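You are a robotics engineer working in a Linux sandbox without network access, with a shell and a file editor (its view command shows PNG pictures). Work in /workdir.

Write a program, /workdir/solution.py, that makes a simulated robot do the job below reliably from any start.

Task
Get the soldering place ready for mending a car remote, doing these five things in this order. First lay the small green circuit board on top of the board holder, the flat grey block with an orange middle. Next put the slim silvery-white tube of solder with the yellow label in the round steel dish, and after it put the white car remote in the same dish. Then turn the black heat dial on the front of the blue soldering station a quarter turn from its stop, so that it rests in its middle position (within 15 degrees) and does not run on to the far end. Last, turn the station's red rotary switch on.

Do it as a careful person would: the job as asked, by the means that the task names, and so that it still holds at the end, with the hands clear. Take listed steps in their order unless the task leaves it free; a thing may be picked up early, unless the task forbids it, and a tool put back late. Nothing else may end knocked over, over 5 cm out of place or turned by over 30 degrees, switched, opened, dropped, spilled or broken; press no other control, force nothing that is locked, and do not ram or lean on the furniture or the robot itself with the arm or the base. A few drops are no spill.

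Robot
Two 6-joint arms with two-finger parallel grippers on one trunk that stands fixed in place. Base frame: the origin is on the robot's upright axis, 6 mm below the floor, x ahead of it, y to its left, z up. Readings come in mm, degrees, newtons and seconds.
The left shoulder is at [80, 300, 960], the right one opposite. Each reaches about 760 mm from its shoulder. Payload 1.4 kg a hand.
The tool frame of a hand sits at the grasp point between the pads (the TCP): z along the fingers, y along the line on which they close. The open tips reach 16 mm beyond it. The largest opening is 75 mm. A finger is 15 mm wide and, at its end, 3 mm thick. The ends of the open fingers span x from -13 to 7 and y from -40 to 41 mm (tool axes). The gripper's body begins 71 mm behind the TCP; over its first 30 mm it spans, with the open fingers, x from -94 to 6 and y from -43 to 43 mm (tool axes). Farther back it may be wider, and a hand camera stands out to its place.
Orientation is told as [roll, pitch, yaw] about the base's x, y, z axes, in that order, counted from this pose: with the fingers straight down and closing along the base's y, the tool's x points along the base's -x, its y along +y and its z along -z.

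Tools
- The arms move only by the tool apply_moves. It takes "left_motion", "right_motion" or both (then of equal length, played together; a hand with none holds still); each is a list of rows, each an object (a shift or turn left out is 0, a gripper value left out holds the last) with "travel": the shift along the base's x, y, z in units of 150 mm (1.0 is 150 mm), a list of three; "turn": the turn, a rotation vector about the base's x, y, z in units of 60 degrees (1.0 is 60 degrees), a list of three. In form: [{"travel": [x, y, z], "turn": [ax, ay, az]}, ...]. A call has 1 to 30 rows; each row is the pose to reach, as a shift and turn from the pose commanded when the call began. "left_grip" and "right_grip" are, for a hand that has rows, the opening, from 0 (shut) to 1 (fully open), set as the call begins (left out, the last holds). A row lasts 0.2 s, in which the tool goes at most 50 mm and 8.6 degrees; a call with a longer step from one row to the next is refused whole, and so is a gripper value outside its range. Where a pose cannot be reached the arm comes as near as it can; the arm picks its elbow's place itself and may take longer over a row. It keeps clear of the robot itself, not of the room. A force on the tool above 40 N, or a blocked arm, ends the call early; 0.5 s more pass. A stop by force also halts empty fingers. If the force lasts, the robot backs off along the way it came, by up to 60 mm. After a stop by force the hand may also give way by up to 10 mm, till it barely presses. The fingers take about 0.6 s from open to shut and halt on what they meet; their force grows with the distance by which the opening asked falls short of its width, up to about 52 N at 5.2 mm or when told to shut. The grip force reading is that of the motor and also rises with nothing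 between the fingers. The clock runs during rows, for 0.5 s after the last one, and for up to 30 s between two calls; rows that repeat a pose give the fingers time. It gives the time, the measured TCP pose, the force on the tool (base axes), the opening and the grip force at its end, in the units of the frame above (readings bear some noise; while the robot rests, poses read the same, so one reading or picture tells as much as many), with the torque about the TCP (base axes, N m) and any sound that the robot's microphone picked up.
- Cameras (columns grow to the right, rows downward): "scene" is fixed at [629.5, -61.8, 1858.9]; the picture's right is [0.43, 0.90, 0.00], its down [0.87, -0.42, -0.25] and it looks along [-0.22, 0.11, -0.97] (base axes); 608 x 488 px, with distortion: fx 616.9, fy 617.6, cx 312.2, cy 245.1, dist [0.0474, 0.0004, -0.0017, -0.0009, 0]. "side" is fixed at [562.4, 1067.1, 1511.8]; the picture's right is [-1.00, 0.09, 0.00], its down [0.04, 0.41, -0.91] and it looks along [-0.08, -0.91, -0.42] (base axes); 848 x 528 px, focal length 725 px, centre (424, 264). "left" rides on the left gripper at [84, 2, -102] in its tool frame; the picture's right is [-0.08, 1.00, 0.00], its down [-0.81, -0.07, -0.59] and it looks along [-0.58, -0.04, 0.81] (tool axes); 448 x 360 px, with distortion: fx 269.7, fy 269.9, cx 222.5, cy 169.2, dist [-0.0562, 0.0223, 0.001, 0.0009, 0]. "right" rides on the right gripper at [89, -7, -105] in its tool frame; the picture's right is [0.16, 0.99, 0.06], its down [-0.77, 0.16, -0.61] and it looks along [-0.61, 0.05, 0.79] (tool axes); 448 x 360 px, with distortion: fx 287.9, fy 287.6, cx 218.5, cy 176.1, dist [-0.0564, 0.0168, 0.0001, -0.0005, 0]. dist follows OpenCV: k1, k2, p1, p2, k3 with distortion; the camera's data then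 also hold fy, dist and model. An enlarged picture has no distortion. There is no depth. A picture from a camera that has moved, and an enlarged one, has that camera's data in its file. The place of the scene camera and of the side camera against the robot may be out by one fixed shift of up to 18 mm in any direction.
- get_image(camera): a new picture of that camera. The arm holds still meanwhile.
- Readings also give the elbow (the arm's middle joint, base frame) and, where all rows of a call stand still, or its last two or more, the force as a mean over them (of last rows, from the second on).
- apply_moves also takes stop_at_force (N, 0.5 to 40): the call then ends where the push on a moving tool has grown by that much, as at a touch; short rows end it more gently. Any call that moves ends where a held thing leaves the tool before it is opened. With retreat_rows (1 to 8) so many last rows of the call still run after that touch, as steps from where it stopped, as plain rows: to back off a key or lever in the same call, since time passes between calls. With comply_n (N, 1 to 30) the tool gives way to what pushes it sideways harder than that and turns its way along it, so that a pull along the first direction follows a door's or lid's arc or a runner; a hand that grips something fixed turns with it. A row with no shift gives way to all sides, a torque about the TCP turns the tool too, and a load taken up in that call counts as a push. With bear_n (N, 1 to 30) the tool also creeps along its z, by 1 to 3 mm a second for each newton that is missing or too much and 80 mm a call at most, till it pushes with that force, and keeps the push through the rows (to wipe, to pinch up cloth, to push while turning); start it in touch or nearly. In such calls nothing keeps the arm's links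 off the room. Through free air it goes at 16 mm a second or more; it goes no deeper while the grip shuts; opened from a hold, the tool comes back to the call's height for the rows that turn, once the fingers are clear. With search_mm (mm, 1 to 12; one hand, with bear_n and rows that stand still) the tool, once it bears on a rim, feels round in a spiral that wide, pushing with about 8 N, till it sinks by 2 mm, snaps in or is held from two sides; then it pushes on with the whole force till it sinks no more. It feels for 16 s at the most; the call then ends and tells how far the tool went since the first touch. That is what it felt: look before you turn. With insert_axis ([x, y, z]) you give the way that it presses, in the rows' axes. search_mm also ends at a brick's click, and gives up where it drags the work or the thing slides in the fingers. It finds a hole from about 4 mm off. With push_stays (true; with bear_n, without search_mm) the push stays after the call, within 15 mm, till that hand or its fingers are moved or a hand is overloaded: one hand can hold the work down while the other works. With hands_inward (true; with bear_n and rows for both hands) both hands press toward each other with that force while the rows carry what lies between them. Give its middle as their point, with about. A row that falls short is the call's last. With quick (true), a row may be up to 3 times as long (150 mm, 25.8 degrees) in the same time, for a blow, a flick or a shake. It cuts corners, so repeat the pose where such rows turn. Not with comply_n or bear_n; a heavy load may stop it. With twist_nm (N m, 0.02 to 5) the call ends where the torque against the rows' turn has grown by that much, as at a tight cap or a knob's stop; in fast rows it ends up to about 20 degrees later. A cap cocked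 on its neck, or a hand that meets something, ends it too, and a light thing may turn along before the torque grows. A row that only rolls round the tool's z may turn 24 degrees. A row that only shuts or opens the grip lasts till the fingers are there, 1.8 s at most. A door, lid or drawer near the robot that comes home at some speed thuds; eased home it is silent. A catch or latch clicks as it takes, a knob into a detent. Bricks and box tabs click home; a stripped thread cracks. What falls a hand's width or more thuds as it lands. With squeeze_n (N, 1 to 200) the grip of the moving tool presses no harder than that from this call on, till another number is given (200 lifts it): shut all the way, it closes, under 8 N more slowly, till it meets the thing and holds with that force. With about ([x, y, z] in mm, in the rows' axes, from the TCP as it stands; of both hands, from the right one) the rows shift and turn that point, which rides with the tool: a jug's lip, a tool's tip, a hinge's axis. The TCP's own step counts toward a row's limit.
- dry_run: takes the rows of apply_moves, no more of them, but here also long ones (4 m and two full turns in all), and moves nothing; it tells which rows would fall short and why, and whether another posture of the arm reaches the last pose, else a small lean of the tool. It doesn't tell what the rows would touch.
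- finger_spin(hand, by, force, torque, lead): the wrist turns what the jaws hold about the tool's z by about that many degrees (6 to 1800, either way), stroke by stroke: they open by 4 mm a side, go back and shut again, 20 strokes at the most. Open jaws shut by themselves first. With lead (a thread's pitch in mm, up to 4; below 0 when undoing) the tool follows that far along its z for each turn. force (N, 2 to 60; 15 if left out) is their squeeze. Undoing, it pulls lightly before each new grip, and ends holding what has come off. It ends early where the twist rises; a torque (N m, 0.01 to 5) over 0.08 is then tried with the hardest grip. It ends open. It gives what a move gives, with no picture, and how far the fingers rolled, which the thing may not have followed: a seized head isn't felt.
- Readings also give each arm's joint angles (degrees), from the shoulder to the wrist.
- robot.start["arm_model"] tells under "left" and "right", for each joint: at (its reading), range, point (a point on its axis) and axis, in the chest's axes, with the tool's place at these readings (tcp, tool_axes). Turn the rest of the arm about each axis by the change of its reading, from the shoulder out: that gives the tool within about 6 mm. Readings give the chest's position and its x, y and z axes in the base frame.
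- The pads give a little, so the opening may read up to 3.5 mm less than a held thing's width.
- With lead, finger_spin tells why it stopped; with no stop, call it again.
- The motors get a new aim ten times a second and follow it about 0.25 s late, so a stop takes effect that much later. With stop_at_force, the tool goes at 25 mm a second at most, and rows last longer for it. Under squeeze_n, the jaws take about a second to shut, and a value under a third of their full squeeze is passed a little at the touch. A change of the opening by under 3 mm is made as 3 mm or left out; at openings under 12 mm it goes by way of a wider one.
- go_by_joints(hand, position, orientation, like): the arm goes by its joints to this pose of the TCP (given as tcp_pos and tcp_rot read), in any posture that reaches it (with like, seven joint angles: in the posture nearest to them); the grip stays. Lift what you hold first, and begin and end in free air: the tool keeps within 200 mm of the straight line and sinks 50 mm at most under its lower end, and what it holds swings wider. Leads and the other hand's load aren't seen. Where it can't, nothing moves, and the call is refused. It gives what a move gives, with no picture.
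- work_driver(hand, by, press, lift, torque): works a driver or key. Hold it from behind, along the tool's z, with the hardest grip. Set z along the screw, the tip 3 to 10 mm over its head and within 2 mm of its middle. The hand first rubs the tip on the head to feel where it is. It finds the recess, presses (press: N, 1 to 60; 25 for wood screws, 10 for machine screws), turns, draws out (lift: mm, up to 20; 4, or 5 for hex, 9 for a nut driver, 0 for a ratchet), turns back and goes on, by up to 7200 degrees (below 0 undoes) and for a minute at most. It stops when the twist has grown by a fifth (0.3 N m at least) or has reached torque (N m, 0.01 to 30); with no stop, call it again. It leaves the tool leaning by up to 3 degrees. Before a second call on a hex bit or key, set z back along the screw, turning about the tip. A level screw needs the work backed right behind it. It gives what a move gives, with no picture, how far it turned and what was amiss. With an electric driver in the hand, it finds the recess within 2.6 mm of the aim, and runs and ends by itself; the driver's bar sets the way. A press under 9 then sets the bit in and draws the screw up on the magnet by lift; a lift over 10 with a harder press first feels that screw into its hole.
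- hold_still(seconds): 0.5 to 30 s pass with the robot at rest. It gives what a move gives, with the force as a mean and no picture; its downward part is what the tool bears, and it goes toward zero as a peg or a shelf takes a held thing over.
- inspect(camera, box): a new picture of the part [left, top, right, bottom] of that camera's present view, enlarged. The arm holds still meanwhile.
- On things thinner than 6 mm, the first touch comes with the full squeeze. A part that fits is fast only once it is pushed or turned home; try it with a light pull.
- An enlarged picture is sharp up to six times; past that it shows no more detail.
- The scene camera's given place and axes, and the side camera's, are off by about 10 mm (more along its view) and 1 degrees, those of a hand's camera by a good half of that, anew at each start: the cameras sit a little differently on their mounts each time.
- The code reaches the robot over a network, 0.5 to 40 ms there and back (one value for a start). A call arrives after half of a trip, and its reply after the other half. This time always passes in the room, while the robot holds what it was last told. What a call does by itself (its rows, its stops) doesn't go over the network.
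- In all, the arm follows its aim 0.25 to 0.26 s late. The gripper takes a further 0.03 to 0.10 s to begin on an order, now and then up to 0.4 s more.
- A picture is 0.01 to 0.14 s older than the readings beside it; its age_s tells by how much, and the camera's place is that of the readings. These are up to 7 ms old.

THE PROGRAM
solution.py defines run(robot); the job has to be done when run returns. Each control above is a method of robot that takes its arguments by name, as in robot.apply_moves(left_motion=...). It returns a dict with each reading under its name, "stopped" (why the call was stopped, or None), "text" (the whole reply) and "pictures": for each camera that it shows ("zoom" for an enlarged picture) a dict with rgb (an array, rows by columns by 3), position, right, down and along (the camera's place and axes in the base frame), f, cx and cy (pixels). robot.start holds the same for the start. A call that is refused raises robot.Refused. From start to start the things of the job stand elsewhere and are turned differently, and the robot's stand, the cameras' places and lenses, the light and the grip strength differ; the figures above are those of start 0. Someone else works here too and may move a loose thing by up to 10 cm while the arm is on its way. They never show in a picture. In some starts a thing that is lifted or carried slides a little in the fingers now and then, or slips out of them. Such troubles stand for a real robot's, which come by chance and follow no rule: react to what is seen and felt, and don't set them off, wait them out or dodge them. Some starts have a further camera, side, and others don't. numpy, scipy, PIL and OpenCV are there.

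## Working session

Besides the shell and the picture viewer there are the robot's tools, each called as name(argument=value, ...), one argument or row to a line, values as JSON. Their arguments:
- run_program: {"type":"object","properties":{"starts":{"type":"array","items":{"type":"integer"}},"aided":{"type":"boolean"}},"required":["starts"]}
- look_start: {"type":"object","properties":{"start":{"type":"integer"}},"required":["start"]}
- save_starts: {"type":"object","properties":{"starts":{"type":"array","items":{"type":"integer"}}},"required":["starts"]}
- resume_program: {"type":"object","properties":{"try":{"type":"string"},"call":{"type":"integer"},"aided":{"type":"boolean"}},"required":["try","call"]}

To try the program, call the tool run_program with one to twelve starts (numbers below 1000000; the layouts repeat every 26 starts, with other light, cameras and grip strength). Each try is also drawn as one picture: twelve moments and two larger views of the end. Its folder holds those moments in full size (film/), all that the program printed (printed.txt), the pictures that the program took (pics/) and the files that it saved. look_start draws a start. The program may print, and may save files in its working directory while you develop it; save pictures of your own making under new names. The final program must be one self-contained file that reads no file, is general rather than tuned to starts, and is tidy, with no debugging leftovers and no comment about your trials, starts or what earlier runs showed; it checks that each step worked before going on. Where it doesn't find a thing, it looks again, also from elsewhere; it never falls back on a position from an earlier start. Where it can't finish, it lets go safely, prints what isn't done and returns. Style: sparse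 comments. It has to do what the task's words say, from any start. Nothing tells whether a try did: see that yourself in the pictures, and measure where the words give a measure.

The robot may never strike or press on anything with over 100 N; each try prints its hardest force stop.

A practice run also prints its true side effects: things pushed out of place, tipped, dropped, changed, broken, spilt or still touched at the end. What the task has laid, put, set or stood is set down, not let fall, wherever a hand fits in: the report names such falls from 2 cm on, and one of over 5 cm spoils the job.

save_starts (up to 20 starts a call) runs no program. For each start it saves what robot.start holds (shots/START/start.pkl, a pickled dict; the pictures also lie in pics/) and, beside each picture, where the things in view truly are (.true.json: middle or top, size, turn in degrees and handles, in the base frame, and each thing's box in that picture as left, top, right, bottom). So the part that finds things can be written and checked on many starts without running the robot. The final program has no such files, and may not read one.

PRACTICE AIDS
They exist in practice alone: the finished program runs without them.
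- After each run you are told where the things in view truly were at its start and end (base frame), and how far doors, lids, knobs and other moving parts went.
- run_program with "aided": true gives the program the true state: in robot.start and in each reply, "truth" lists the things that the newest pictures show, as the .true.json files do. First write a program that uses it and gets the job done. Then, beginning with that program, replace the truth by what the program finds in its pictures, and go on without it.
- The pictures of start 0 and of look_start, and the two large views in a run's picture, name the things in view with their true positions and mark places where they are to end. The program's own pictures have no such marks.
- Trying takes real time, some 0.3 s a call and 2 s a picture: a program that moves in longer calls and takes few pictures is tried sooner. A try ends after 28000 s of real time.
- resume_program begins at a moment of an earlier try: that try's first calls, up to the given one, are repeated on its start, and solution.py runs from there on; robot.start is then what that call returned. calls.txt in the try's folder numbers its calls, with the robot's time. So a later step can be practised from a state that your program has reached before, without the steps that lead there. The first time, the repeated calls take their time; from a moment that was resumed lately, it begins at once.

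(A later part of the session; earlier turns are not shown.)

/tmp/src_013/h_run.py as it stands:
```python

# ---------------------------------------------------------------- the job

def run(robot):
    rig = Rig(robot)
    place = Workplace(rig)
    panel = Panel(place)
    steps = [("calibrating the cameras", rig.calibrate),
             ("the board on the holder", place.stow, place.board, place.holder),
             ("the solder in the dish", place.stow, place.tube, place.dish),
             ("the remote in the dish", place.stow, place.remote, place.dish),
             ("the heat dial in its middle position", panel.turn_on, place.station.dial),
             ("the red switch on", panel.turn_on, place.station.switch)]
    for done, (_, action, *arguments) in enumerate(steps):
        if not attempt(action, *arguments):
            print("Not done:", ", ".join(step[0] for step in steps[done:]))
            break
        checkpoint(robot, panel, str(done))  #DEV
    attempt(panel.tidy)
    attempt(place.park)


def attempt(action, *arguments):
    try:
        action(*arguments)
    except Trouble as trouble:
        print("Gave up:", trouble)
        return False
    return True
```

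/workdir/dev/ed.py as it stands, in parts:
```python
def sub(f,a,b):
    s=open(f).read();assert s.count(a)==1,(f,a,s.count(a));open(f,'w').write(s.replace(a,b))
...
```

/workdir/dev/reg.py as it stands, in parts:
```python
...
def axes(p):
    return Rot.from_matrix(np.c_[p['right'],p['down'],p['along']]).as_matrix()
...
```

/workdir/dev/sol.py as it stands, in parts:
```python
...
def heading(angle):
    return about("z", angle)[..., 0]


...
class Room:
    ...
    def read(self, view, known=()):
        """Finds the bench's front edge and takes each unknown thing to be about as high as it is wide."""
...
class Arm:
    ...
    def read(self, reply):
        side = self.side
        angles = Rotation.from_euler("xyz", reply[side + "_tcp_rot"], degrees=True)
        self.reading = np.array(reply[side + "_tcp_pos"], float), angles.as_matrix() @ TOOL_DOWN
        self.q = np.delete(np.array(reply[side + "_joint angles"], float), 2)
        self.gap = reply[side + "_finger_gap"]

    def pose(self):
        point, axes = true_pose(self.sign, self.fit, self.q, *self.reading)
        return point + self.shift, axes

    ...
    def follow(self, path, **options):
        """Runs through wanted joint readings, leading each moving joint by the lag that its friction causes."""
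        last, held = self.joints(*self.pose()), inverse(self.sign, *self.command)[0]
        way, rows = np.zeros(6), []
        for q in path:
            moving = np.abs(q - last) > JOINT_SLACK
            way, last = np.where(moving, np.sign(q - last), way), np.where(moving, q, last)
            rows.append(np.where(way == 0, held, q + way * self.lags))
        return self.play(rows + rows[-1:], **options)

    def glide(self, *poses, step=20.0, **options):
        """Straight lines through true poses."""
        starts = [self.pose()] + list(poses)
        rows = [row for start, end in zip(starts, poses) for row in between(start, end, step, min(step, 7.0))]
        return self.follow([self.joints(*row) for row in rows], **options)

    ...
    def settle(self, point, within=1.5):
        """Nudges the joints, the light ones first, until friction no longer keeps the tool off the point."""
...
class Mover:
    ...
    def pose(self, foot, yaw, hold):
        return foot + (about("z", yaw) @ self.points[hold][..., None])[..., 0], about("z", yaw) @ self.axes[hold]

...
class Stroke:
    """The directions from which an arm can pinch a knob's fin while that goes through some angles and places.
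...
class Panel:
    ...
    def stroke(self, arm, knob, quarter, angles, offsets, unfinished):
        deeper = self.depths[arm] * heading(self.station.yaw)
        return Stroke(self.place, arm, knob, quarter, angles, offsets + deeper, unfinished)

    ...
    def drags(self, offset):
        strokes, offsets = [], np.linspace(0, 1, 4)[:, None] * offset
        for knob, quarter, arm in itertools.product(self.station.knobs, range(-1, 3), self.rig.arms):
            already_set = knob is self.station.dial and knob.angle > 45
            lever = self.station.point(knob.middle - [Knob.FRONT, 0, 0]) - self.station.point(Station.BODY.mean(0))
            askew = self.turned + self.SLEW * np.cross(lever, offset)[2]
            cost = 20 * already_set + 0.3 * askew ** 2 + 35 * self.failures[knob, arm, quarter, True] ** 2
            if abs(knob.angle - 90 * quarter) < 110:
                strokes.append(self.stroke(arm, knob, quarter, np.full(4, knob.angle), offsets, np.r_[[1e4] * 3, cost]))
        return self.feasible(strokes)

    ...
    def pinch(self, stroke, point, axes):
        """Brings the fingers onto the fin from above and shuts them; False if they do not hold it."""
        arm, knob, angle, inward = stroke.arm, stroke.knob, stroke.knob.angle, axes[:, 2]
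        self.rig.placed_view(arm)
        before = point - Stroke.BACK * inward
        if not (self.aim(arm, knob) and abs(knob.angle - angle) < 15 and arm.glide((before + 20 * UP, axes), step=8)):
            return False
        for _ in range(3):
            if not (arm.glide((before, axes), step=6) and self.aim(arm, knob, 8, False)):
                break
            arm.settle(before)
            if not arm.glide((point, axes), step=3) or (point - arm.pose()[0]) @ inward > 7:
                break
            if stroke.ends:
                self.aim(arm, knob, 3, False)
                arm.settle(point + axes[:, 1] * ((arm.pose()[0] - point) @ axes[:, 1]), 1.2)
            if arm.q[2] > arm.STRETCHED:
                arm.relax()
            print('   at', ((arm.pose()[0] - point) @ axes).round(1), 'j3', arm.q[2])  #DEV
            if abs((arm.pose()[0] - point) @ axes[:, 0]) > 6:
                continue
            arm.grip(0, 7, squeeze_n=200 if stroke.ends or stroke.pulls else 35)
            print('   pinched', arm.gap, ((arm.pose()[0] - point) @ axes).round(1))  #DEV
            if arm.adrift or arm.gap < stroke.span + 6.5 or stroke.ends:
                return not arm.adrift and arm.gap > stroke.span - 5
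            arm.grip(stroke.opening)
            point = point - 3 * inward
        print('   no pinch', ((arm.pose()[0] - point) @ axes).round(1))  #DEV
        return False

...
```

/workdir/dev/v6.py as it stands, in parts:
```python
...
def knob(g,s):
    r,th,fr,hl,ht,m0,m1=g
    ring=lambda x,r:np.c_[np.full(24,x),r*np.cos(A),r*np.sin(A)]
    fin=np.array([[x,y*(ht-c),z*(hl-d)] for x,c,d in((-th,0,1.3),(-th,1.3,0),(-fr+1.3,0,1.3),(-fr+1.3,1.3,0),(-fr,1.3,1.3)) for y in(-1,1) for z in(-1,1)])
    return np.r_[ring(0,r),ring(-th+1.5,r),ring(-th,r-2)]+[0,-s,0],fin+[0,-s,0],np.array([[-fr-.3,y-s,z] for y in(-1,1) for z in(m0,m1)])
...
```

```bash
cd /workdir && cat dev/e15.py && cat src/f_place.py
```

```text
def experiment(robot):
    log=pickle.load(open('/workdir/runs/036_start215/log.pkl','rb'));rows=log[185][1]['left_motion']
    T=np.array([r['travel']+r['turn'] for r in rows]);print((T*np.repeat([150,60],3)).round(1))
    take=2*T[0]-T[1]
    def go(R):
        o=robot.apply_moves(left_motion=[{'travel':r[:3].tolist(),'turn':r[3:].tolist()} for r in R]);print(o['left_tcp_pos'],o['left_wrist_force'],o['left_joint angles'])
    go(np.r_[[take,take],T])
    robot.get_image(camera='left');print(robot.truth['soldering heat dial']['pivot'])
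# ---------------------------------------------------------------- knowing the workplace

class Workplace:
    """Where the things are, and the room that they leave."""

    def __init__(self, rig):
        self.rig, self.room = rig, Room(rig.bench)
        self.station, self.dish, self.holder = Station(), Dish(), Holder()
        self.board, self.tube, self.remote = Board(), Tube(), Remote()
        self.loose = [self.dish, self.holder, self.board, self.tube, self.remote]
        self.stowed, self.closeups = {}, {}

    def park(self):
        for arm in self.rig.arms:
            arm.park(self.room)

    def survey(self, *wanted):
        """Looks over the bench with the arms out of the way; gives the things that it found."""
        self.park()
        overview, station = self.rig.scene_view(), self.station
        self.room, self.closeups = Room(self.rig.bench), {}
        self.room.read(overview)
        if not station.spot(overview, self.rig.bench) and station.origin is None:
            if not any(station.spot(view, self.rig.bench) for view in self.hand_views()):
                raise Trouble("the soldering station is nowhere to be seen")
            self.park()
        elif station in wanted:
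            station.place(self.rig.scene_view(station.hull().mean(0), 105))
        self.room.enter(station)
        found = [station]
        for thing in self.loose:
            if thing not in self.stowed and self.find(thing, overview, thing in wanted):
                self.room.enter(thing)
                found.append(thing)
        self.room.read(overview, found)
        self.enter_stowed()
        return found

    def enter_stowed(self):
        for thing, (base, offset) in self.stowed.items():
            thing.foot = base.foot + offset
            self.room.enter(thing)

    def aside(self, thing, point):
        """How far a point is, on the ground plan, from a thing that the room knows."""
        return self.room.distance(point * [1, 1, 0], {"bench", *self.room.blocks} - {thing.name})

    def in_dish(self, point):
        return self.dish.name in self.room.blocks and np.linalg.norm((point - self.dish.foot)[:2]) < self.dish.size[0] / 2

    def plausible(self, thing, point):
        if self.room.inland(point) < -5 or self.aside(self.station, point) < 0:
            return False
        return thing in (self.dish, self.board) or not self.in_dish(point)

    def level_at(self, thing, point):
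        if thing in (self.holder, self.dish):
            return self.rig.bench
        return self.rig.bench + self.holder.low * (self.aside(self.holder, point) < 0) + self.dish.floor * self.in_dish(point)

    def clear_view(self, thing, view):
        """The view without the floor and the other things, from which a grey thing would not stand out."""
        if not thing.grey:
            return view
        beyond = self.room.inland(view.on_level(view.pixels(), self.rig.bench)) < 3
        doubtful = (beyond & (is_bright(view.tone) < 0)).astype(np.uint8)
        for other in self.loose:
            if other is not thing and other.name in self.room.blocks and other not in self.stowed:
                pixels = view.project(other.hull())
                if np.abs(pixels).max() < 5000:
                    cv2.fillConvexPoly(doubtful, cv2.convexHull(pixels.astype(np.int32)), 1)
        view = view.moved(np.zeros(6))
        view.hidden = view.hidden | (doubtful > 0) & ~view.wood
        return view

    def fits(self, thing, view):
        return [fit for fit in thing.search(self.clear_view(thing, view), self.rig.bench) if self.plausible(thing, fit.foot)]

    def find(self, thing, overview, closely):
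        fits = []
        if thing.foot is not None:
            again = thing.fit(self.clear_view(thing, overview), thing.foot, thing.yaw)
            if self.plausible(thing, again.foot):
                if not closely and again.quality > 0.55 and np.linalg.norm(again.foot - thing.foot) < 5:
                    return True
                fits.append(again)
        for guess in sorted(fits + self.fits(thing, overview), key=lambda fit: -fit.quality)[:3]:
            if guess.quality < 0.3:
                break
            view = self.rig.scene_view(guess.foot, thing.size[0] / 2 + 50)
            foot = np.r_[guess.foot[:2], self.level_at(thing, guess.foot)]
            if thing.adopt(thing.fit(self.clear_view(thing, view), foot, guess.yaw, sized=thing is self.holder)):
                if thing.wire:
                    thing.face_wire(view)
                self.closeups[thing] = view
                return True
        return False

    def confirm(self, thing, view):
        """Refines a thing's place by a hand's view; False, and no change, if it is not about there."""
        fit = thing.fit(self.clear_view(thing, view), thing.foot, thing.yaw)
        change, ray = fit.foot - thing.foot, unit(thing.foot - view.place) * [1, 1, 0]
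        print('   confirm', thing.name, round(fit.quality, 2), (fit.foot - thing.foot).round(1), round(fit.yaw - thing.yaw, 1))  #DEV
        if fit.quality < 0.6 or np.linalg.norm(change) > 10 + 6 * thing.hollow or abs(fit.yaw - thing.yaw) > 10:
            return False
        thing.foot = thing.foot + (0.2 if thing.hollow else 0.8) * (change - ray * (change @ ray))
        return True

    def recognise(self, thing, view):
        """Looks for a thing anywhere in a view."""
        if not thing.adopt(*self.fits(thing, view)):
            return False
        self.room.enter(thing)
        self.enter_stowed()
        return True

    def hand_views(self):
        """Pictures from the hands as they tour the bench."""
        for arm in self.rig.arms:
            for pose in self.rig.survey_poses(arm):
                arm.travel(self.room, *pose, gap=FULL_GAP, margin=40)
                yield self.rig.placed_view(arm)
            arm.park(self.room)

    def seek(self, thing):
        for view in self.hand_views():
            if self.recognise(thing, view):
                self.closeups[thing] = view
                return self.park()
        raise Trouble(f"the {thing.name} is nowhere to be seen")

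    def rests_on(self, thing, base):
        view = self.closeups[base]
        if base.hollow:
            return thing.adopt(base.content(view, thing))
        fit = thing.fit(view, base.foot + base.floor * UP, thing.yaw)
        return np.linalg.norm((fit.foot - base.foot)[:2]) < 11 and thing.adopt(fit)

    def stow(self, thing, base):
        """Puts a thing on or in a base, trying again until the cameras show it there."""
        mover, released = Mover(self, thing), False
        for tries_left in range(9, -1, -1):
            found = self.survey(thing, base)
            if base not in found:
                self.seek(base)
            if (thing not in found or not base.hollow) and self.rests_on(thing, base):
                break
            if released and base.hollow and thing not in found:
                break
            if not tries_left:
                raise Trouble(f"the {thing.name} could not be brought to the {base.name}")
            if thing not in found:
                self.seek(thing)
            released = mover.move_to(base)
            self.holder.laden = True
        self.stowed[thing] = base, thing.foot - base.foot
        self.enter_stowed()

    def lay_board(self):
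        self.stow(self.board, self.holder)
        for _ in range(3):
            if abs(wrap(self.board.yaw - self.holder.yaw, 180)) > 20 or not self.holder.overhang(self.board).any():
                break
            del self.stowed[self.board]
            Mover(self, self.board).seat(self.holder)
            self.stow(self.board, self.holder)


# ---------------------------------------------------------------- moving things

Spots = namedtuple("Spots", "feet yaws costs hover")


class Mover:
    """Moves one thing by one of its holds."""

    HOVER, PLAY, SQUEEZE, GOOD = 45.0, 16.0, 32.0, 70.0

    def __init__(self, place, thing):
        self.place, self.rig, self.thing = place, place.rig, thing
        self.points, self.axes, self.widths, self.awkward = thing.holds()
        self.arm, self.hold, self.doubted = None, 0, np.zeros(3)

    def pose(self, foot, yaw, hold):
        return foot + (about("z", yaw) @ self.points[hold][..., None])[..., 0], about("z", yaw) @ self.axes[hold]

    def costs(self, spots, play):
        """What it costs to hold the thing at each spot, by arm, spot and hold."""
        point, axes = self.pose(spots.feet[:, None], spots.yaws[:, None], slice(None))
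        room, costs = self.place.room, np.full((2,) + point.shape[:2], np.inf)
        low, high = point - 4 * UP, point + spots.hover * UP
        for arm, cost in zip(self.rig.arms, costs):
            usable = arm.reaches(low, axes, 2, 1) & arm.reaches(high, axes, 0, -1)
            for width in np.unique(self.widths):
                some = usable & (self.widths == width)
                clear, free = (room.clearance(arm, point[some], axes[some], width + play, touching, [self.thing.name])
                               for touching in (["bench", "leads", Tube.name, Holder.name], ["bench"]))
                stretch = np.maximum(30 - inverse(arm.sign, point[some], axes[some])[1], 0)
                cost[some] = (0.5 * stretch + 2 * np.maximum(12 - clear, 0) + 25 * np.maximum(3 - clear, 0)
                              + 4 * np.clip(3 - free, 0, 6) * (play == self.PLAY))
            cost += self.GOOD * ~(arm.reaches(low, axes) & arm.reaches(high, axes))
        return costs + spots.costs[:, None] + self.awkward / 2

    def here(self):
        return Spots(self.thing.foot[None], np.array([self.thing.yaw]), np.zeros(1), self.HOVER)

    def spots_on(self, base):
        if base is None:
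            return self.bench_spots()
        if base.hollow:
            return self.dish_spots(base)
        askew = np.add.outer([0.0, 180], [0, 45, 67, 90, 113, 135]).ravel()
        feet = np.tile(base.foot + (base.height + 1.5) * UP, (len(askew), 1))
        return Spots(feet, base.yaw + askew, 200.0 * (askew % 180 > 0), 28.0)

    def dish_spots(self, dish):
        """Places on the dish's floor that are clear of its wall and of what lies there."""
        thing, yaws = self.thing, np.arange(0.0, 360, 15)
        others = [other for other, (base, _) in self.place.stowed.items() if base is dish]
        if not others:
            across = heading(yaws + 90)
            feet = dish.foot - thing.wire / 2 * heading(yaws) + 12 * np.sign(across[:, :1] + 0.01) * across
            return Spots(feet + dish.floor * UP, yaws, 0 * yaws, dish.height + 1.0)
        offsets = box_corners(range(-44, 45, 4), range(-44, 45, 4), [0, 9])
        rim = np.r_[thing.outline(np.zeros(3), 0, thing.size, heights=(0,)),
                    box_corners([-12, 0, 12], [-thing.size[1] / 2 - 5, thing.size[1] / 2 + 5], [0])]
        rims = offsets[:, None] + (rim @ about("z", -yaws))[:, None]
        margins = [dish.floor_radius + 2 - np.linalg.norm(rims, axis=-1)]
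        margins += [self.place.aside(other, dish.foot + rims) for other in others]
        costs = 2.5 * offsets[:, 2] - 4 * np.min(margins, (0, -1))
        yaw, offset = np.unravel_index(np.argsort(costs, None)[:240], costs.shape)
        feet = dish.foot + offsets[offset] + dish.floor * UP
        return Spots(feet, yaws[yaw], costs[yaw, offset] - costs.min(), dish.height + 1.0)

    def bench_spots(self):
        room = self.place.room
        feet = box_corners(range(360, 621, 20), range(-240, 241, 20), [room.bench])
        space = np.minimum(room.distance(feet, ["bench", self.thing.name]), room.inland(feet))
        costs = 3 * np.maximum(self.thing.size[0] / 2 + self.thing.wire / 2 + 10 - space, 0)
        chosen = []
        for k in np.argsort(costs + 0.05 * (feet[:, 0] + np.abs(feet[:, 1]))):
            if len(chosen) < 8 and all(np.linalg.norm(feet[k] - feet[other]) > 50 for other in chosen):
                chosen.append(k)
        index, yaws = box_corners(chosen, range(0, 360, 30)).T
        return Spots(feet[index.astype(int)], yaws, costs[index.astype(int)], 25.0)

    def choose(self, costs):
        """Takes the cheapest arm and hold; False if none will do."""
        side, self.hold = np.unravel_index(costs.argmin(), costs.shape)
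        self.arm = self.rig.arms[side]
        return costs.min() <= 6 * self.GOOD

    def plan(self, base):
        """Chooses arm and hold. Gives None, or a spot where the thing must be put down for a new grasp."""
        start, end = self.costs(self.here(), self.PLAY)[:, 0], self.costs(self.spots_on(base), 6).min(1)
        total, relay = start + end, None
        if total.min() > self.GOOD:
            spots = self.bench_spots()
            halfway = self.costs(spots._replace(hover=self.HOVER), self.PLAY)
            both = start[:, None] + halfway + (halfway + end[:, None]).min((0, 2))[:, None]
            print('   relay', both.min().round(), 'direct', total.min().round())  #DEV
            if both.min() + 20 < total.min():
                k = both.min((0, 2)).argmin()
                total, relay = both[:, k], Spots(spots.feet[k:k + 1], spots.yaws[k:k + 1], np.zeros(1), spots.hover)
        if not self.choose(total):
            raise Trouble(f"no arm can take the {self.thing.name} to the {base.name}")
        print('plan', self.thing.name, self.arm.side, 'cost', total.min().round(), 'z', self.axes[self.hold][:, 2].round(2), relay and (relay.feet.round(), relay.yaws))  #DEV
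        return relay

    def holding(self):
        return -6 < self.arm.gap - self.widths[self.hold] < 4

    def descend(self):
        """Lowers the fingers round the thing; if they sink past where the bench should be, all holds go lower."""
        for _ in range(3):
            point, axes = self.pose(self.thing.foot, self.thing.yaw, self.hold)
            if not self.arm.glide((point - self.thing.press * UP, axes), step=5):
                return False
            error = self.arm.pose()[0] - point
            if error[2] > -2.5 or self.thing.hollow:
                break
            self.points[:, 2] += error[2]
        return np.linalg.norm(error) < 7

    def pick(self, lift=24.0):
        arm, thing, room = self.arm, self.thing, self.place.room
        point, axes = self.pose(thing.foot, thing.yaw, self.hold)
        if not arm.travel(room, point + self.HOVER * UP, axes, gap=FULL_GAP):
            return False
        if not self.place.confirm(thing, self.rig.placed_view(arm)) and np.linalg.norm(thing.foot - self.doubted) > 3:
            self.doubted = thing.foot
            return False
        point, axes = self.pose(thing.foot, thing.yaw, self.hold)
        above = point + min(thing.height + 6, 22) * UP
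        if arm.glide((above, axes), step=10, gap=self.widths[self.hold] + self.PLAY):
            arm.settle(above)
            if self.descend():
                arm.grip(0, 7, squeeze_n=self.SQUEEZE)
        print('   shut', arm.gap, (arm.pose()[0] - point).round(1))  #DEV
        if self.holding() and not arm.adrift:
            hull = (thing.hull() - point) @ axes
            arm.load = np.insert(np.r_[hull, (hull + hull.mean(0)) / 2], 3, 1.0, 1)
            del room.blocks[thing.name]
            arm.rise(lift)
        if self.holding() and len(arm.load):
            return True
        self.awkward += 15 * (np.linalg.norm(self.axes - self.axes[self.hold], axis=(1, 2)) < 0.35)
        return False

    def carry(self, spots):
        """Takes the thing to just above the best of some spots; gives that spot, or None."""
        costs = self.costs(spots, 6)[self.rig.arms.index(self.arm), :, self.hold]
        print('   carry cost', costs.min().round())  #DEV
        if costs.min() > 6 * self.GOOD:
            return None
        spot = spots.feet[costs.argmin()], spots.yaws[costs.argmin()]
        point, axes = self.pose(*spot, self.hold)
        for _ in range(2):
            if self.holding() and self.arm.travel(self.place.room, point + spots.hover * UP, axes, margin=12):
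                return spot
        return None

    def carry_to(self, base):
        """Carries the thing over its base and follows the base if that has been moved."""
        start, trusted = self.arm.pose(), False
        for _ in range(4):
            spot, foot = self.carry(self.spots_on(base)), base.foot
            if spot is None:
                return None
            view = self.rig.placed_view(self.arm)
            if self.place.confirm(base, view) or trusted:
                return spot[0] + base.foot - foot, spot[1]
            if not self.place.recognise(base, view):
                self.arm.travel(self.place.room, start[0] + 30 * UP, start[1])
                if not (self.holding() and self.place.recognise(base, self.rig.scene_view())):
                    return None
                trusted = np.linalg.norm(base.foot - foot) < 5
        return None

    def lower(self, point, axes, sink):
        """Lines the tool up above a point and comes down until it rests on something."""
        if not self.arm.glide((point + 8 * UP, axes), step=10):
            return False
        self.arm.settle(point + 8 * UP)
        return self.arm.glide((point - sink * UP, axes), step=4)

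    def set_down(self, foot, yaw, sink):
        self.lower(*self.pose(foot, yaw, self.hold), sink)
        print('   set down', (self.arm.pose()[0] - self.pose(foot, yaw, self.hold)[0]).round(1), self.arm.gap)  #DEV
        self.thing.foot, self.thing.yaw = foot, yaw

    def let_go(self):
        arm = self.arm
        arm.load = np.zeros((0, 4))
        arm.grip(max(arm.gap + 9, 14), 4)
        arm.rise(self.rig.bench + 80 - arm.pose()[0][2])

    def seat(self, holder):
        """Closes the fingers on the tray's rim: they push a raised side of the board in, or draw a raised end in."""
        board, overhang = self.thing, holder.overhang(self.thing)
        offset = (board.foot - holder.foot) * [1, 1, 0]
        rim = Spots((holder.foot + offset / 2 + holder.high * UP)[None], np.array([holder.yaw]), np.zeros(1), 30.0)
        sideways = self.axes[..., 1] @ about("z", holder.yaw).T @ overhang
        if not self.choose(self.costs(rim, 8)[:, 0] - 40 * np.abs(sideways)):
            return
        arm, width = self.arm, self.widths[self.hold]
        point, axes = self.pose(rim.feet[0], holder.yaw, self.hold)
        outward = overhang - sideways[self.hold] * axes[:, 1]
        aim = point + 0.33 * (board.size.sum() - width) * outward - holder.foot
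        if not (arm.travel(self.place.room, holder.foot + aim + rim.hover * UP, axes, gap=width + 8, margin=12)
                and self.place.confirm(holder, self.rig.placed_view(arm))):
            return
        if self.lower(holder.foot + aim, axes, board.press) and arm.grip(width - 8, 6, squeeze_n=15) and self.holding():
            start = arm.pose()[0]  #DEV
            goal = arm.pose()[0] - offset / 2 - (offset @ outward / 2 + 2) * outward + 1.5 * UP
            if arm.glide((goal, axes), step=2):
                arm.settle(goal)
            print('   drawn', ((goal - start) @ about("z", holder.yaw)).round(1), ((arm.pose()[0] - start) @ about("z", holder.yaw)).round(1), arm.gap)  #DEV
            self.let_go()
        print('   seat', (overhang @ about("z", holder.yaw)).round(), (offset @ about("z", holder.yaw)).round(1), holder.size.round(1), 'width', width, arm.gap, axes[2, 0].round(2))  #DEV

    def move_to(self, base):
        """One attempt, which may end with the thing on the bench. True if it was released on the base."""
        relay, arrived = self.plan(base), False
        if self.pick():
            spot = self.carry(relay) if relay else self.carry_to(base)
            arrived = bool(spot) and not relay and self.holding()
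            spot = spot or self.carry(self.bench_spots()) or self.carry(self.here())
            if spot and self.holding():
                self.set_down(*spot, 0 if arrived and not base.hollow else 2)
            elif self.holding():
                self.arm.rise(self.rig.bench + TIP - self.arm.pose()[0][2], stop_at_force=15)
        self.let_go()
        return arrived

    def shift_costs(self, offsets):
        """What it costs to shift the thing by each offset without turning it, by arm, offset and hold."""
        thing, room = self.thing, self.place.room
        ways = thing.foot + np.linspace(0, 1, 5)[:, None, None] * offsets
        space = room.distance(ways, ["bench", "leads", thing.name, Tube.name, Remote.name]) - thing.size[0] / 2
        free = (space.min(0) >= np.minimum(space[0], 8)) & (room.inland(ways[-1]) >= min(room.inland(thing.foot), 50))
        spots = Spots(ways[-1], np.full(len(offsets), thing.yaw), np.where(free, 0, np.inf), 20.0)
        return self.costs(self.here(), self.PLAY) + self.costs(spots, self.PLAY)

    def shift(self, offset):
        """Slides the thing a little way over the bench."""
        costs = self.shift_costs(offset[None])[:, 0]
        print('shift', self.thing.name, offset.round(), 'cost', costs.min().round())  #DEV
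        if not self.choose(costs):
            raise Trouble(f"the {self.thing.name} cannot be shifted")
        if self.pick(5.0) and not self.arm.adrift and self.arm.haul(offset, step=30.0, rows=15):
            self.arm.relax()
            self.thing.foot = self.thing.foot + offset
        self.let_go()
```

```bash
cd /workdir && cat dev/brief.sh; cat dev/mk.sh; cat src/dev.py; cat src/h_run.py; grep -n "JOINT_" src/a_core.py; tail -60 runs/036_start215/printed.txt
```

```text
#!/bin/bash
cd /workdir; for d in runs/$1_*; do dev/out.sh $(basename $d) | grep -E '^==|!!|CRASH|Gave|Not done|no pinch|pinched|^plan|^shift|shut|seat |^scene' | grep -v 'heard: click$' | sed -E 's/ z \[.*//;s/^scene.*\] /tips /;s/(pinched|shut) ([0-9.]+) .*/\1 \2/;s/plan [a-z]+ //;s/shift steel dish/sh/;s/ cost//' | cut -c1-70 | tr '\n' ';' | sed 's/\. / /g;s/\.\]/]/g'; echo; done
#!/bin/bash
# mk.sh [experiment file]: dev build;  mk.sh final: clean build
cd /workdir
cat src/[a-z]_*.py > dev/sol.py
if [ "$1" = final ]; then grep -v '#DEV' dev/sol.py > solution.py; else cat dev/sol.py $1 src/dev.py > solution.py; fi
python3 -m py_compile solution.py; rm -rf __pycache__


# DEV harness
import pickle, time
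np.set_printoptions(suppress=True, linewidth=200, precision=2)
class Rec:
    def __init__(s, robot):
        s.r = robot; s.start = robot.start; s.Refused = robot.Refused; s.log = [('start', {}, robot.start)]
        s.truth = {t['name']: t for t in robot.start.get('truth', [])}
    def __getattr__(s, name):
        def call(**kw):
            o = getattr(s.r, name)(**kw)
            s.log.append((name, pickle.loads(pickle.dumps(kw)), o))
            s.truth.update({t['name']: t for t in o.get('truth') or []})
            extra = [l for l in o['text'].split('\n') if not l.startswith(('left_', 'right_', 'time', 'chest', 'stops so far', 'stopped in')) and 'joints allow' not in l]
            if name not in ('inspect', 'get_image') and (extra or o['stopped']): print('  !!', len(s.log) - 1, (o['stopped'] or '')[:90], *extra)
            return o
        return call
class _P(pickle.Pickler):
    def persistent_id(s, o):
        if isinstance(o, Rec): return 'ROBOT'
        n = getattr(o, '__name__', None) if callable(o) else None
        if isinstance(n, str) and globals().get(n) is o and getattr(o, '__module__', None) == Rec.__module__: return n
def checkpoint(robot, state, tag=''):
    print('checkpoint', tag, len(robot.log) - 1)
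    _P(open(f'ckpt_{tag}.pkl', 'wb')).dump(state)
def restore(robot, path):
    class U(pickle.Unpickler):
        def persistent_load(s, n): return robot if n == 'ROBOT' else globals()[n]
    return U(open(path, 'rb')).load()
_main = globals().get('experiment') or run
def run(robot):
    rec = Rec(robot); t0 = time.process_time()
    try: _main(rec)
    except Exception:
        import traceback; print('CRASH', traceback.format_exc()[-700:])
    finally:
        pickle.dump(rec.log, open('log.pkl', 'wb')); print('cpu', round(time.process_time() - t0))
        print('\n' * 3000)
# ---------------------------------------------------------------- the job

def run(robot):
    def attempt(action, *arguments):
        try:
            action(*arguments)
        except (Trouble, robot.Refused) as trouble:
            print("Gave up:", trouble)
            return False
        return True

    rig = Rig(robot)
    place = Workplace(rig)
    panel = Panel(place)
    steps = [("calibrating the cameras", rig.calibrate),
             ("the board on the holder", place.lay_board),
             ("the solder in the dish", place.stow, place.tube, place.dish),
             ("the remote in the dish", place.stow, place.remote, place.dish),
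             ("the heat dial in its middle position", panel.turn_on, place.station.dial),
             ("the red switch on", panel.turn_on, place.station.switch),
             ("leaving all in its place", panel.finish)]
    for done, (_, *step) in enumerate(steps):
        if not attempt(*step):
            print("Not done:", ", ".join(name for name, *_ in steps[done:]))
            attempt(panel.tidy)
            break
        checkpoint(robot, panel, str(done))  #DEV
    attempt(place.park)
19:JOINT_LOW = np.array([-148.0, -88, 2, -88, 2, -118])
20:JOINT_HIGH = np.array([173.0, 118, 175, 88, 178, 118])
21:JOINT_LAG = np.array([0.17, 0.7, 0.42, 0.42, 0.22, 0.22])
22:JOINT_SLACK = np.array([0.05, 0.08, 0.08, 0.1, 0.1, 0.2])
23:JOINT_EASE = np.array([0.1, 0.12, 0.25, 0.45, 0.6, 0.0])
24:JOINT_STIFFNESS = np.array([80.0, 80, 80, 10, 10, 10])
```

```bash
cd /workdir && grep -v '^$' runs/036_start215/printed.txt | tail -40 | cut -c1-220; cat dev/calls.py; python3 dev/calls.py 036_start215 172 190
```

```text
   set down [ 5.2 -1.8  1.9] 31.7
   fit car remote 1.0 [576.81 121.34 910.07] 153.0 [65. 34.] [ 6.1 -0.5  0. ]
checkpoint 3 148
   displaced [-0.  0.] [-0. -1.] [813.  39. 926.] -6 []
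room 663.0 [-113.   65.    0.] [-98. -17.  -0.]
shift steel dish [-113.   65.    0.] cost 0.0
   confirm steel dish 0.84 [1.  1.1 0. ] 0.0
   shut 3.3 [ 1.8 -1.9  4.7]
      haul [-17.  10.  -1.] [-6.  5.  5.] 3.3
      haul [-44.  24.  -0.] [-5.  6.  5.] 3.1
      haul [-69.  39.   1.] [-4.  6.  4.] 3.1
      haul [-88.  51.   1.] [-6.  6.  3.] 2.9
      haul [-112.   65.    1.] [-7.  6.  2.] 2.6
   displaced [-111.   68.] [-0. -1.] [813.  39. 926.] -6 []
room 480.0 [0. 0. 0.] [-98. -17.  -0.]
   stroke left heat dial ends 291.0 [(-20, 12), (-20, 12), (-20, 12), (-20, 12)]
   sight heat dial [0.5 0.6 1.3] -5.0 [0.84 0.73]
   sight heat dial [-1.7 -3.8 -0.4] -4.0 [0.87 0.75]
      settle [-0.6 -4.6 -0.6]
   sight heat dial [2.  2.  7.9] -5.0 [0.7  0.67]
      settle [ 5.9  1.6 -1.1]
   at [-4.  14.1 -4.7] j3 21.9
  !! 187 stopped in row 1 (left hand): the force on the tool passed its limit at 40 N (the readings
   pinched 0.0 [-2.1 18.5 -5.3]
   sight heat dial [ 7.7 16.2  9.6] 0.0 [0.48 0.69]
   displaced [-111.   68.] [16. -6.] [832.  38. 926.] -10 []
room 2000.0 False False
Gave up: no hand can get at the station's knobs
Not done: the heat dial in its middle position, the red switch on, leaving all in its place
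shift steel dish [111. -68.   0.] cost 0.0
   confirm steel dish 0.91 [2.7 0.8 0. ] 0.0
   shut 4.0 [ 4.1 -1.3  0.3]
      haul [ 9. -8.  4.] [14. -5.  2.] 3.7
      haul [ 36. -23.   1.] [13. -4.  2.] 3.5
      haul [ 61. -37.   1.] [14. -5.  2.] 3.3
      haul [ 89. -54.   0.] [12. -5.  2.] 3.3
      haul [110. -67.   1.] [12. -5.  1.] 3.3
   fit steel dish 0.96 [581.7  151.65 896.07] 0.0 [150. 150.] [-1.1  6.   0. ]
   displaced [-1.  6.] [16. -6.] [832.  38. 926.] -10 []
cpu 69
import pickle,sys,numpy as np
log=pickle.load(open(f'/workdir/runs/{sys.argv[1]}/log.pkl','rb'))
for k in range(int(sys.argv[2]),int(sys.argv[3])+1):
    n,kw,o=log[k]
    s='left' if 'left_motion' in kw or kw.get('hand')=='left' else 'right'
    if n in('inspect','get_image'): print(k,n,kw['camera']);continue
    m=kw.get(s+'_motion')
    print(k,n[:5],s[0],m and len(m),m and (150*np.array(m[-1]['travel'])).round(1),o[s+'_tcp_pos'],o[s+'_wrist_force'],np.delete(o[s+'_joint angles'],2).tolist(),o[s+'_finger_gap'])
172 go_by l None None [215.9, 500.6, 1051.6] [0.0, -0.3, 0.9] [-51.9, -7.9, 94.9, 75.9, 90.5, 0.2] 13.6
173 inspect scene
174 inspect scene
175 inspect scene
176 apply l 11 [  80.4 -293.8   -6.9] [294.2, 208.4, 1046.1] [-0.4, 0.9, 0.2] [21.2, -7.2, 95.5, 76.3, 89.5, -0.8] 13.6
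177 apply l 24 [ 468.4 -138.6  -82.3] [762.2, 68.9, 965.1] [-7.4, 3.5, 0.1] [20.2, 63.3, 52.5, -11.9, 84.0, -86.5] 38.7
178 get_image left
179 inspect left
180 apply l 5 [  8.6  -9.3 -27.7] [772.7, 61.6, 941.5] [-8.1, 2.9, 0.6] [20.6, 69.7, 45.2, -11.0, 84.3, -86.6] 38.7
181 apply l 5 [ -1.    0.4 -23.6] [772.6, 61.3, 921.9] [-0.1, 0.1, 2.0] [20.6, 71.5, 46.4, -14.1, 84.3, -86.5] 38.7
182 inspect left
183 apply l 2 [-0.8 -5.8  1. ] [771.7, 56.6, 919.2] [2.2, -1.1, 1.2] [20.7, 71.8, 46.2, -14.3, 83.2, -86.5] 38.7
184 apply l 2 [ 1.7  0.7 21. ] [772.3, 56.6, 921.9] [4.8, -0.9, -1.6] [20.7, 71.8, 46.4, -14.9, 83.2, -86.5] 38.7
185 apply l 8 [ 14.7  -7.  -22.5] [785.9, 46.4, 932.6] [-4.8, 0.2, 4.6] [21.9, 82.2, 21.9, 0.2, 87.3, -86.7] 38.7
186 inspect left
187 apply l 7 [ 0. -0.  0.] [787.3, 48.1, 936.9] [0.0, 0.1, 0.2] [22.0, 83.2, 19.6, 0.6, 88.3, -86.7] 0.0
188 apply l 1 [ 0. -0.  0.] [786.9, 48.4, 929.1] [3.5, -0.7, -0.4] [22.0, 83.2, 21.0, -0.4, 88.2, -86.7] 0.0
189 apply l 3 [ 0. -0. -0.] [785.9, 49.4, 927.1] [-3.0, 1.2, 0.0] [22.0, 84.1, 18.4, 2.8, 88.5, -86.7] 43.3
190 apply l 9 [-29.7  12.   30.3] [759.7, 61.7, 956.2] [7.1, -2.1, -1.7] [21.8, 64.8, 49.8, -8.5, 88.0, -86.8] 43.3
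```

```bash
cd /workdir && cat dev/inw.py; cat dev/ed.py; ls runs | sed 's/_start.*//' | uniq -c | tail -15; df -h /workdir | tail -1
```

```text
import pickle,sys,glob,numpy as np
from sol import *
np.set_printoptions(suppress=True,precision=1,linewidth=200)
R=[]
for r in sorted(sum((glob.glob(f'/workdir/runs/{a}*/') for a in sys.argv[1:]),[])):
    log=pickle.load(open(r+'log.pkl','rb'));last=None
    for k,(n,kw,o) in enumerate(log):
        if n!='apply_moves': continue
        s='left' if 'left_motion' in kw else 'right'
        if last and k+1<len(log) and log[k+1][0]=='inspect' and log[k+1][1]['camera']==s:
            ax=Rotation.from_euler('xyz',o[s+'_tcp_rot'],degrees=True).as_matrix()@TOOL_DOWN
            d=np.array(o[s+'_tcp_pos'])-last[s+'_tcp_pos']
            if 5<np.linalg.norm(d)<32 and d@ax[:,2]>4 and s+'_grip' not in kw and len(kw[s+'_motion'])>3:
                R.append((o[s+'_joint angles'][3],f"{r[-4:-1]}:{k} j3 {last[s+'_joint angles'][3]:.0f}>{o[s+'_joint angles'][3]:.0f} j6 {o[s+'_joint angles'][6]:.0f} {(d-19*ax[:,2]).round()} F{np.round(o[s+'_wrist_force'])}"))
        last=o
print('\n'.join(' '.join(t.replace('.','').split()) for _,t in sorted(R)))
def sub(f,a,b):
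    s=open(f).read();assert s.count(a)==1,(f,a,s.count(a));open(f,'w').write(s.replace(a,b))
def cut(f,a,b,new):
    s=open(f).read();i=s.index(a);j=s.index(b,i) if b else len(s);open(f,'w').write(s[:i]+new+s[j:])
A,B,C,D,E,F,G,H=['/workdir/src/'+n+'.py' for n in 'a_core b_room c_arm d_rig e_vision f_place g_knobs h_run'.split()]
      1 022
      1 023
      1 024
     10 025
      1 026
     12 027
     12 028
      1 029
      1 030
      1 032
      1 033
      6 034
      7 035
     12 036
      1 037
/dev/vda        252G   26G   56G  32% /
```

```bash
cd /workdir/dev && python3 inw.py 027 028 036 | head -40; grep -n "ELBOW_BEND" ../src/a_core.py | head -3
```

```text
215:185 j3 46>22 j6 -87 [-3 -2 15] F[-5 0 5]
197:174 j3 47>24 j6 -92 [2 0 4] F[ 0 -0 1]
189:200 j3 47>26 j6 -87 [-0 -2 5] F[-13 5 2]
217:186 j3 46>32 j6 97 [-1 -2 1] F[-16 6 3]
203:197 j3 47>32 j6 -82 [-0 1 -0] F[-9 3 1]
191:177 j3 50>34 j6 95 [ 1 -2 1] F[-9 3 1]
217:215 j3 50>36 j6 -86 [0 2 2] F[-9 -6 2]
201:167 j3 51>39 j6 100 [ 1 -1 4] F[-9 3 1]
184:221 j3 39>42 j6 12 [-13 -6 -2] F[7 3 1]
188:193 j3 54>42 j6 -80 [ 0 -1 4] F[-8 -5 1]
196:205 j3 36>44 j6 16 [-17 -6 -18] F[9 5 1]
198:203 j3 38>44 j6 22 [-15 -4 -9] F[ 8 -3 1]
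199:187 j3 35>44 j6 6 [-16 4 -14] F[ 7 -3 0]
196:176 j3 38>44 j6 -2 [-16 6 -15] F[ 2 -0 -0]
191:250 j3 39>44 j6 0 [-15 4 -7] F[ 5 -3 1]
182:216 j3 37>44 j6 3 [-13 5 -10] F[14 -7 2]
185:214 j3 40>45 j6 9 [-15 -2 -8] F[ 5 -3 1]
203:223 j3 41>45 j6 7 [-14 -2 -6] F[ 3 -2 1]
201:219 j3 40>45 j6 2 [-15 2 -9] F[ 8 -3 2]
205:219 j3 39>46 j6 -2 [-18 3 -16] F[ 9 -3 1]
200:184 j3 39>46 j6 -5 [-16 2 -17] F[ 8 -2 2]
211:177 j3 40>46 j6 10 [-17 -3 -16] F[ 5 -2 0]
217:244 j3 56>46 j6 116 [-0 1 0] F[-9 4 1]
191:223 j3 56>46 j6 98 [ 1 -0 2] F[-8 3 1]
192:221 j3 39>46 j6 -2 [-16 1 -13] F[ 8 -2 1]
217:184 j3 45>46 j6 97 [-18 -1 -17] F[-3 1 2]
215:181 j3 45>46 j6 -86 [-17 8 -15] F[-0 0 2]
187:165 j3 42>46 j6 26 [-15 -2 -11] F[8 4 2]
188:134 j3 41>47 j6 2 [-17 6 -16] F[ 6 -4 1]
201:193 j3 41>47 j6 8 [-16 -1 -15] F[-0 0 0]
189:198 j3 45>47 j6 -87 [-16 9 -18] F[-2 1 2]
198:255 j3 42>47 j6 13 [-14 -4 -4] F[-0 -0 -1]
205:193 j3 41>47 j6 4 [-15 -2 -14] F[ 8 -3 0]
214:169 j3 41>47 j6 1 [-17 6 -17] F[ 7 -3 -0]
198:228 j3 42>47 j6 20 [-15 -6 -8] F[ 4 -2 1]
212:269 j3 56>47 j6 116 [ 1 -0 2] F[-9 5 0]
207:281 j3 42>47 j6 13 [-16 -3 -12] F[ 7 -3 1]
195:205 j3 42>48 j6 7 [-17 -0 -13] F[ 2 -1 -1]
203:193 j3 46>48 j6 -82 [-19 -3 -18] F[-3 1 2]
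203:250 j3 43>48 j6 1 [-16 1 -21] F[ 2 -1 2]
18:UPPER_ARM, FOREARM, WRIST, HAND, FINGER_OFFSET, ELBOW_BEND = 264.0, 252.2, 74.0, 166.3, 44.0, 13.76
83:    for angle, length in ((q[..., 1], UPPER_ARM), (q[..., 2] - ELBOW_BEND, FOREARM), (q[..., 3] + ELBOW_BEND, WRIST)):
106:    return np.degrees(q) + [0, 0, ELBOW_BEND, -ELBOW_BEND, 90, 0], UPPER_ARM + FOREARM - span
```

```bash
cd /workdir && cat > /tmp/ed1.py <<'EOF'
exec(open('dev/ed.py').read())
sub(C,'''            way, last = np.where(moving, np.sign(q - last), way), np.where(moving, q, last)
            rows.append(np.where(way == 0, held, q + way * self.lags))
''','''            way = np.where(moving, np.sign(q - last), way)
            if not rows:  # the leads are taken up first, so that all joints set off together
                rows = [np.where(way == 0, held, last + way * self.lags)] * 2
            rows.append(np.where(way == 0, held, q + way * self.lags))
            last = np.where(moving, q, last)
''')
sub(G,'''            arm.settle(before)
            if not arm.glide((point, axes), step=3) or (point - arm.pose()[0]) @ inward > 7:
                break
''','''            arm.settle(before)
            if stroke.ends and not arm.glide((before + 4 * inward, axes), step=2):
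                break
            print('   stage', ((arm.pose()[0] - point) @ axes).round(1), 'j3', arm.q[2])  #DEV
            if abs((arm.pose()[0] - point) @ axes[:, 1]) > play - 2:
                continue
            if not arm.glide((point, axes), step=3) or (point - arm.pose()[0]) @ inward > 7:
                break
''')
sub(G,'''            if abs((arm.pose()[0] - point) @ axes[:, 0]) > 6:
''','''            if np.any(np.abs((arm.pose()[0] - point) @ axes[:, :2]) > [6, play + 2]):
''')
sub(G,'''        before = point - Stroke.BACK * inward
''','''        before, play = point - Stroke.BACK * inward, (stroke.opening - stroke.span) / 2
''')
sub(G,'''        for knob, quarter, arm in itertools.product(self.station.knobs, range(-1, 3), self.rig.arms):
''','''        for knob, quarter, arm, shallow in itertools.product(self.station.knobs, range(-1, 3), self.rig.arms, (0, 4, 8)):
''')
sub(G,'''            cost = 20 * already_set + 0.3 * askew ** 2 + 35 * self.failures[knob, arm, quarter, True] ** 2
            if abs(knob.angle - 90 * quarter) < 110:
                strokes.append(self.stroke(arm, knob, quarter, np.full(4, knob.angle), offsets, np.r_[[1e4] * 3, cost]))
''','''            cost = 20 * already_set + 0.3 * askew ** 2 + 5 * shallow ** 2 + 35 * self.failures[knob, arm, quarter, True] ** 2
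            if abs(knob.angle - 90 * quarter) < 110:
                way = offsets - shallow * heading(self.station.yaw)
                strokes.append(self.stroke(arm, knob, quarter, np.full(4, knob.angle), way, np.r_[[1e4] * 3, cost]))
''')
EOF
python3 /tmp/ed1.py && dev/mk.sh; grep -v '^$' runs/036_start217/printed.txt | grep -n -E "solder|set down|checkpoint|shut" | cut -c1-200; ls runs/036_start217 runs/036_start217/film; cat dev/pics.py
```

```text
3:checkpoint 0 47
9:   shut 24.8 [-1.9 -1.5 -1.1]
13:   set down [-0.  -0.3 -1.3] 24.8
15:checkpoint 1 89
16:plan solder tube left cost 62.0 z [ 0.74  0.18 -0.64] None
17:   confirm solder tube 0.92 [ 2.2 -3.3  0. ] -0.7
20:   shut 15.5 [ 0.3 -0.7  0.3]
28:   set down [ 6.3 -2.8 13.2] 15.5
30:   fit solder tube 1.0 [659.6   72.54 912.08] 120.0 [80. 16.] [ 7.8 -0.7  0. ]
31:checkpoint 2 116
36:   shut 31.3 [-0.5 -0.6 -1.4]
39:   set down [ 4.3 -0.6  2.3] 31.3
41:checkpoint 3 150
46:   shut 2.5 [ 1.4 -0.9  1.6]
96:checkpoint 4 263
110:checkpoint 5 294
128:   shut 2.5 [2.1 0.5 5.9]
135:checkpoint 6 346
runs/036_start217:
calls.txt
ckpt_0.pkl
ckpt_1.pkl
ckpt_2.pkl
ckpt_3.pkl
ckpt_4.pkl
ckpt_5.pkl
ckpt_6.pkl
film
film.png
log.pkl
pics
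printed.txt
solution.py

runs/036_start217/film:
00_0s.png
01_27s.png
02_54s.png
03_81s.png
04_109s.png
05_142s.png
06_189s.png
07_240s.png
08_306s.png
09_387s.png
10_479s.png
11_589s.png
from replay import *
import sys
ims=[]
for a in sys.argv[3:]:
    run,ids=a.split(':');log=Replay(run).log
    if '-' in ids: lo,hi=map(int,ids.split('-'));ids=[i for i in range(lo,min(hi+1,len(log))) if log[i][0] in('inspect','get_image')]
    else: ids=map(int,ids.split(','))
    for i in ids:
        im=list(log[i][2]['pictures'].values())[0]['rgb'];w=int(sys.argv[2]);im=cv2.resize(np.array(im,np.uint8),(w,w*im.shape[0]//im.shape[1]),interpolation=cv2.INTER_AREA)
        cv2.putText(im,f'{run[-4:]}:{i}',(2,12),0,.45,(0,255,255));ims.append(im)
save(ims,'/tmp/a.png',int(sys.argv[1]))
```

```bash
cd /workdir && grep -v '^$' runs/036_start217/printed.txt | sed -n 15,46p | cut -c1-200; python3 dev/calls.py 036_start217 100 116; cd dev && python3 pics.py 3 420 036_start217:103-116 036_start217:148-150
```

```text
checkpoint 1 89
plan solder tube left cost 62.0 z [ 0.74  0.18 -0.64] None
   confirm solder tube 0.92 [ 2.2 -3.3  0. ] -0.7
      settle [ 0.6  1.  -6.9]
      settle [ 0.2 -0.   4. ]
   shut 15.5 [ 0.3 -0.7  0.3]
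   carry cost 31.0
   confirm steel dish 0.76 [  8.5 -17.    0. ] 0.0
   fit steel dish 0.76 [651.15  52.74 898.08] 0.0 [150. 150.] [  8.4 -16.9   0. ]
   carry cost 31.0
   confirm steel dish 0.77 [-3.7 -6.8  0. ] 0.0
      settle [-2.8  1.9 -9.4]
      settle [-4.2  1.8 -7.1]
   set down [ 6.3 -2.8 13.2] 15.5
   fit steel dish 0.96 [642.74  69.74 898.08] 0.0 [150. 150.] [-7.4 17.7  0. ]
   fit solder tube 1.0 [659.6   72.54 912.08] 120.0 [80. 16.] [ 7.8 -0.7  0. ]
checkpoint 2 116
plan car remote left cost 43.0 z [-0.74  0.07 -0.67] None
   confirm car remote 0.61 [-34.   56.7   0. ] 26.7
plan car remote left cost 43.0 z [-0.74  0.07 -0.67] None
   confirm car remote 0.6 [-35.4  56.4   0. ] 31.4
   shut 31.3 [-0.5 -0.6 -1.4]
   carry cost 22.0
   confirm steel dish 0.8 [ 8.3 -9.6  0. ] 0.0
   set down [ 4.3 -0.6  2.3] 31.3
   fit car remote 1.0 [628.56  45.63 912.08] 135.0 [65. 34.] [ 5.7 -3.4  0. ]
checkpoint 3 150
   displaced [ 0. -0.] [-0. -0.] [789.  11. 928.] -3 []
room 520.0 [ 65. 113.   0.] [-87.  23.  -0.]
shift steel dish [ 65. 113.   0.] cost 22.0
   confirm steel dish 0.88 [ 4.2 -8.7  0. ] 0.0
   shut 2.5 [ 1.4 -0.9  1.6]
100 apply l 4 [ 0.1 -0.1 13.6] [567.5, -100.9, 925.6] [-6.8, 3.4, -1.8] [36.7, 58.8, 40.0, 34.6, 75.9, -32.4] 15.5
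101 apply l 12 [ 63.2 212.9  32.9] [632.0, 110.1, 964.8] [1.1, -0.2, 1.9] [17.8, 42.8, 60.2, 29.7, 80.8, -28.5] 15.5
102 get_image left
103 apply l 7 [ 15.9 -14.6   3.4] [647.1, 96.6, 964.8] [-5.4, 0.3, -0.8] [15.8, 53.0, 41.3, 42.0, 67.9, -40.1] 15.5
104 get_image left
105 apply l 5 [ -0.8   2.5 -29.8] [650.4, 96.6, 935.2] [3.8, -2.0, 1.9] [15.6, 50.3, 54.1, 29.7, 67.8, -40.2] 15.5
106 apply l 2 [ -3.3   2.3 -14.5] [651.8, 96.8, 932.8] [2.8, -1.2, 2.2] [15.6, 50.2, 55.3, 28.1, 67.8, -40.4] 15.5
107 apply l 2 [-5.8  2.1 -9.1] [651.7, 96.4, 931.8] [4.0, -1.4, 3.1] [15.7, 50.2, 55.6, 27.8, 67.8, -40.4] 15.5
108 apply l 6 [ 5.8 -1.6 -3.4] [653.9, 95.8, 930.8] [-2.3, -0.6, 2.8] [15.6, 50.3, 55.8, 26.9, 67.7, -40.5] 15.5
109 apply l 4 [-0.  0.  0.] [650.6, 96.9, 921.7] [-5.4, 0.6, 1.7] [15.6, 51.0, 55.7, 27.9, 67.8, -40.5] 24.5
110 apply l 5 [ 7.7 -2.1 54.4] [651.1, 98.4, 960.7] [-5.8, 0.7, -1.9] [15.6, 52.0, 44.7, 38.4, 68.2, -40.5] 24.5
111 apply l 4 [-0.4  0.1 22.2] [650.8, 98.5, 985.0] [-6.6, 2.0, -1.5] [15.6, 54.7, 33.8, 46.7, 68.2, -40.5] 24.5
112 apply l 17 [-353.7  139.7   61.1] [301.2, 239.0, 1043.0] [2.0, -0.8, 1.5] [13.7, -6.3, 95.2, 77.4, 89.3, -0.2] 24.5
113 apply l 10 [-81.6 262.2  10.3] [215.8, 500.3, 1049.5] [1.2, 0.3, -0.2] [-52.0, -8.0, 95.5, 75.5, 90.3, 0.6] 24.5
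114 go_by l None None [215.9, 500.1, 1049.4] [0.3, 0.4, 0.0] [-51.9, -7.9, 95.5, 75.6, 90.4, 0.7] 24.5
115 inspect scene
116 inspect scene
```

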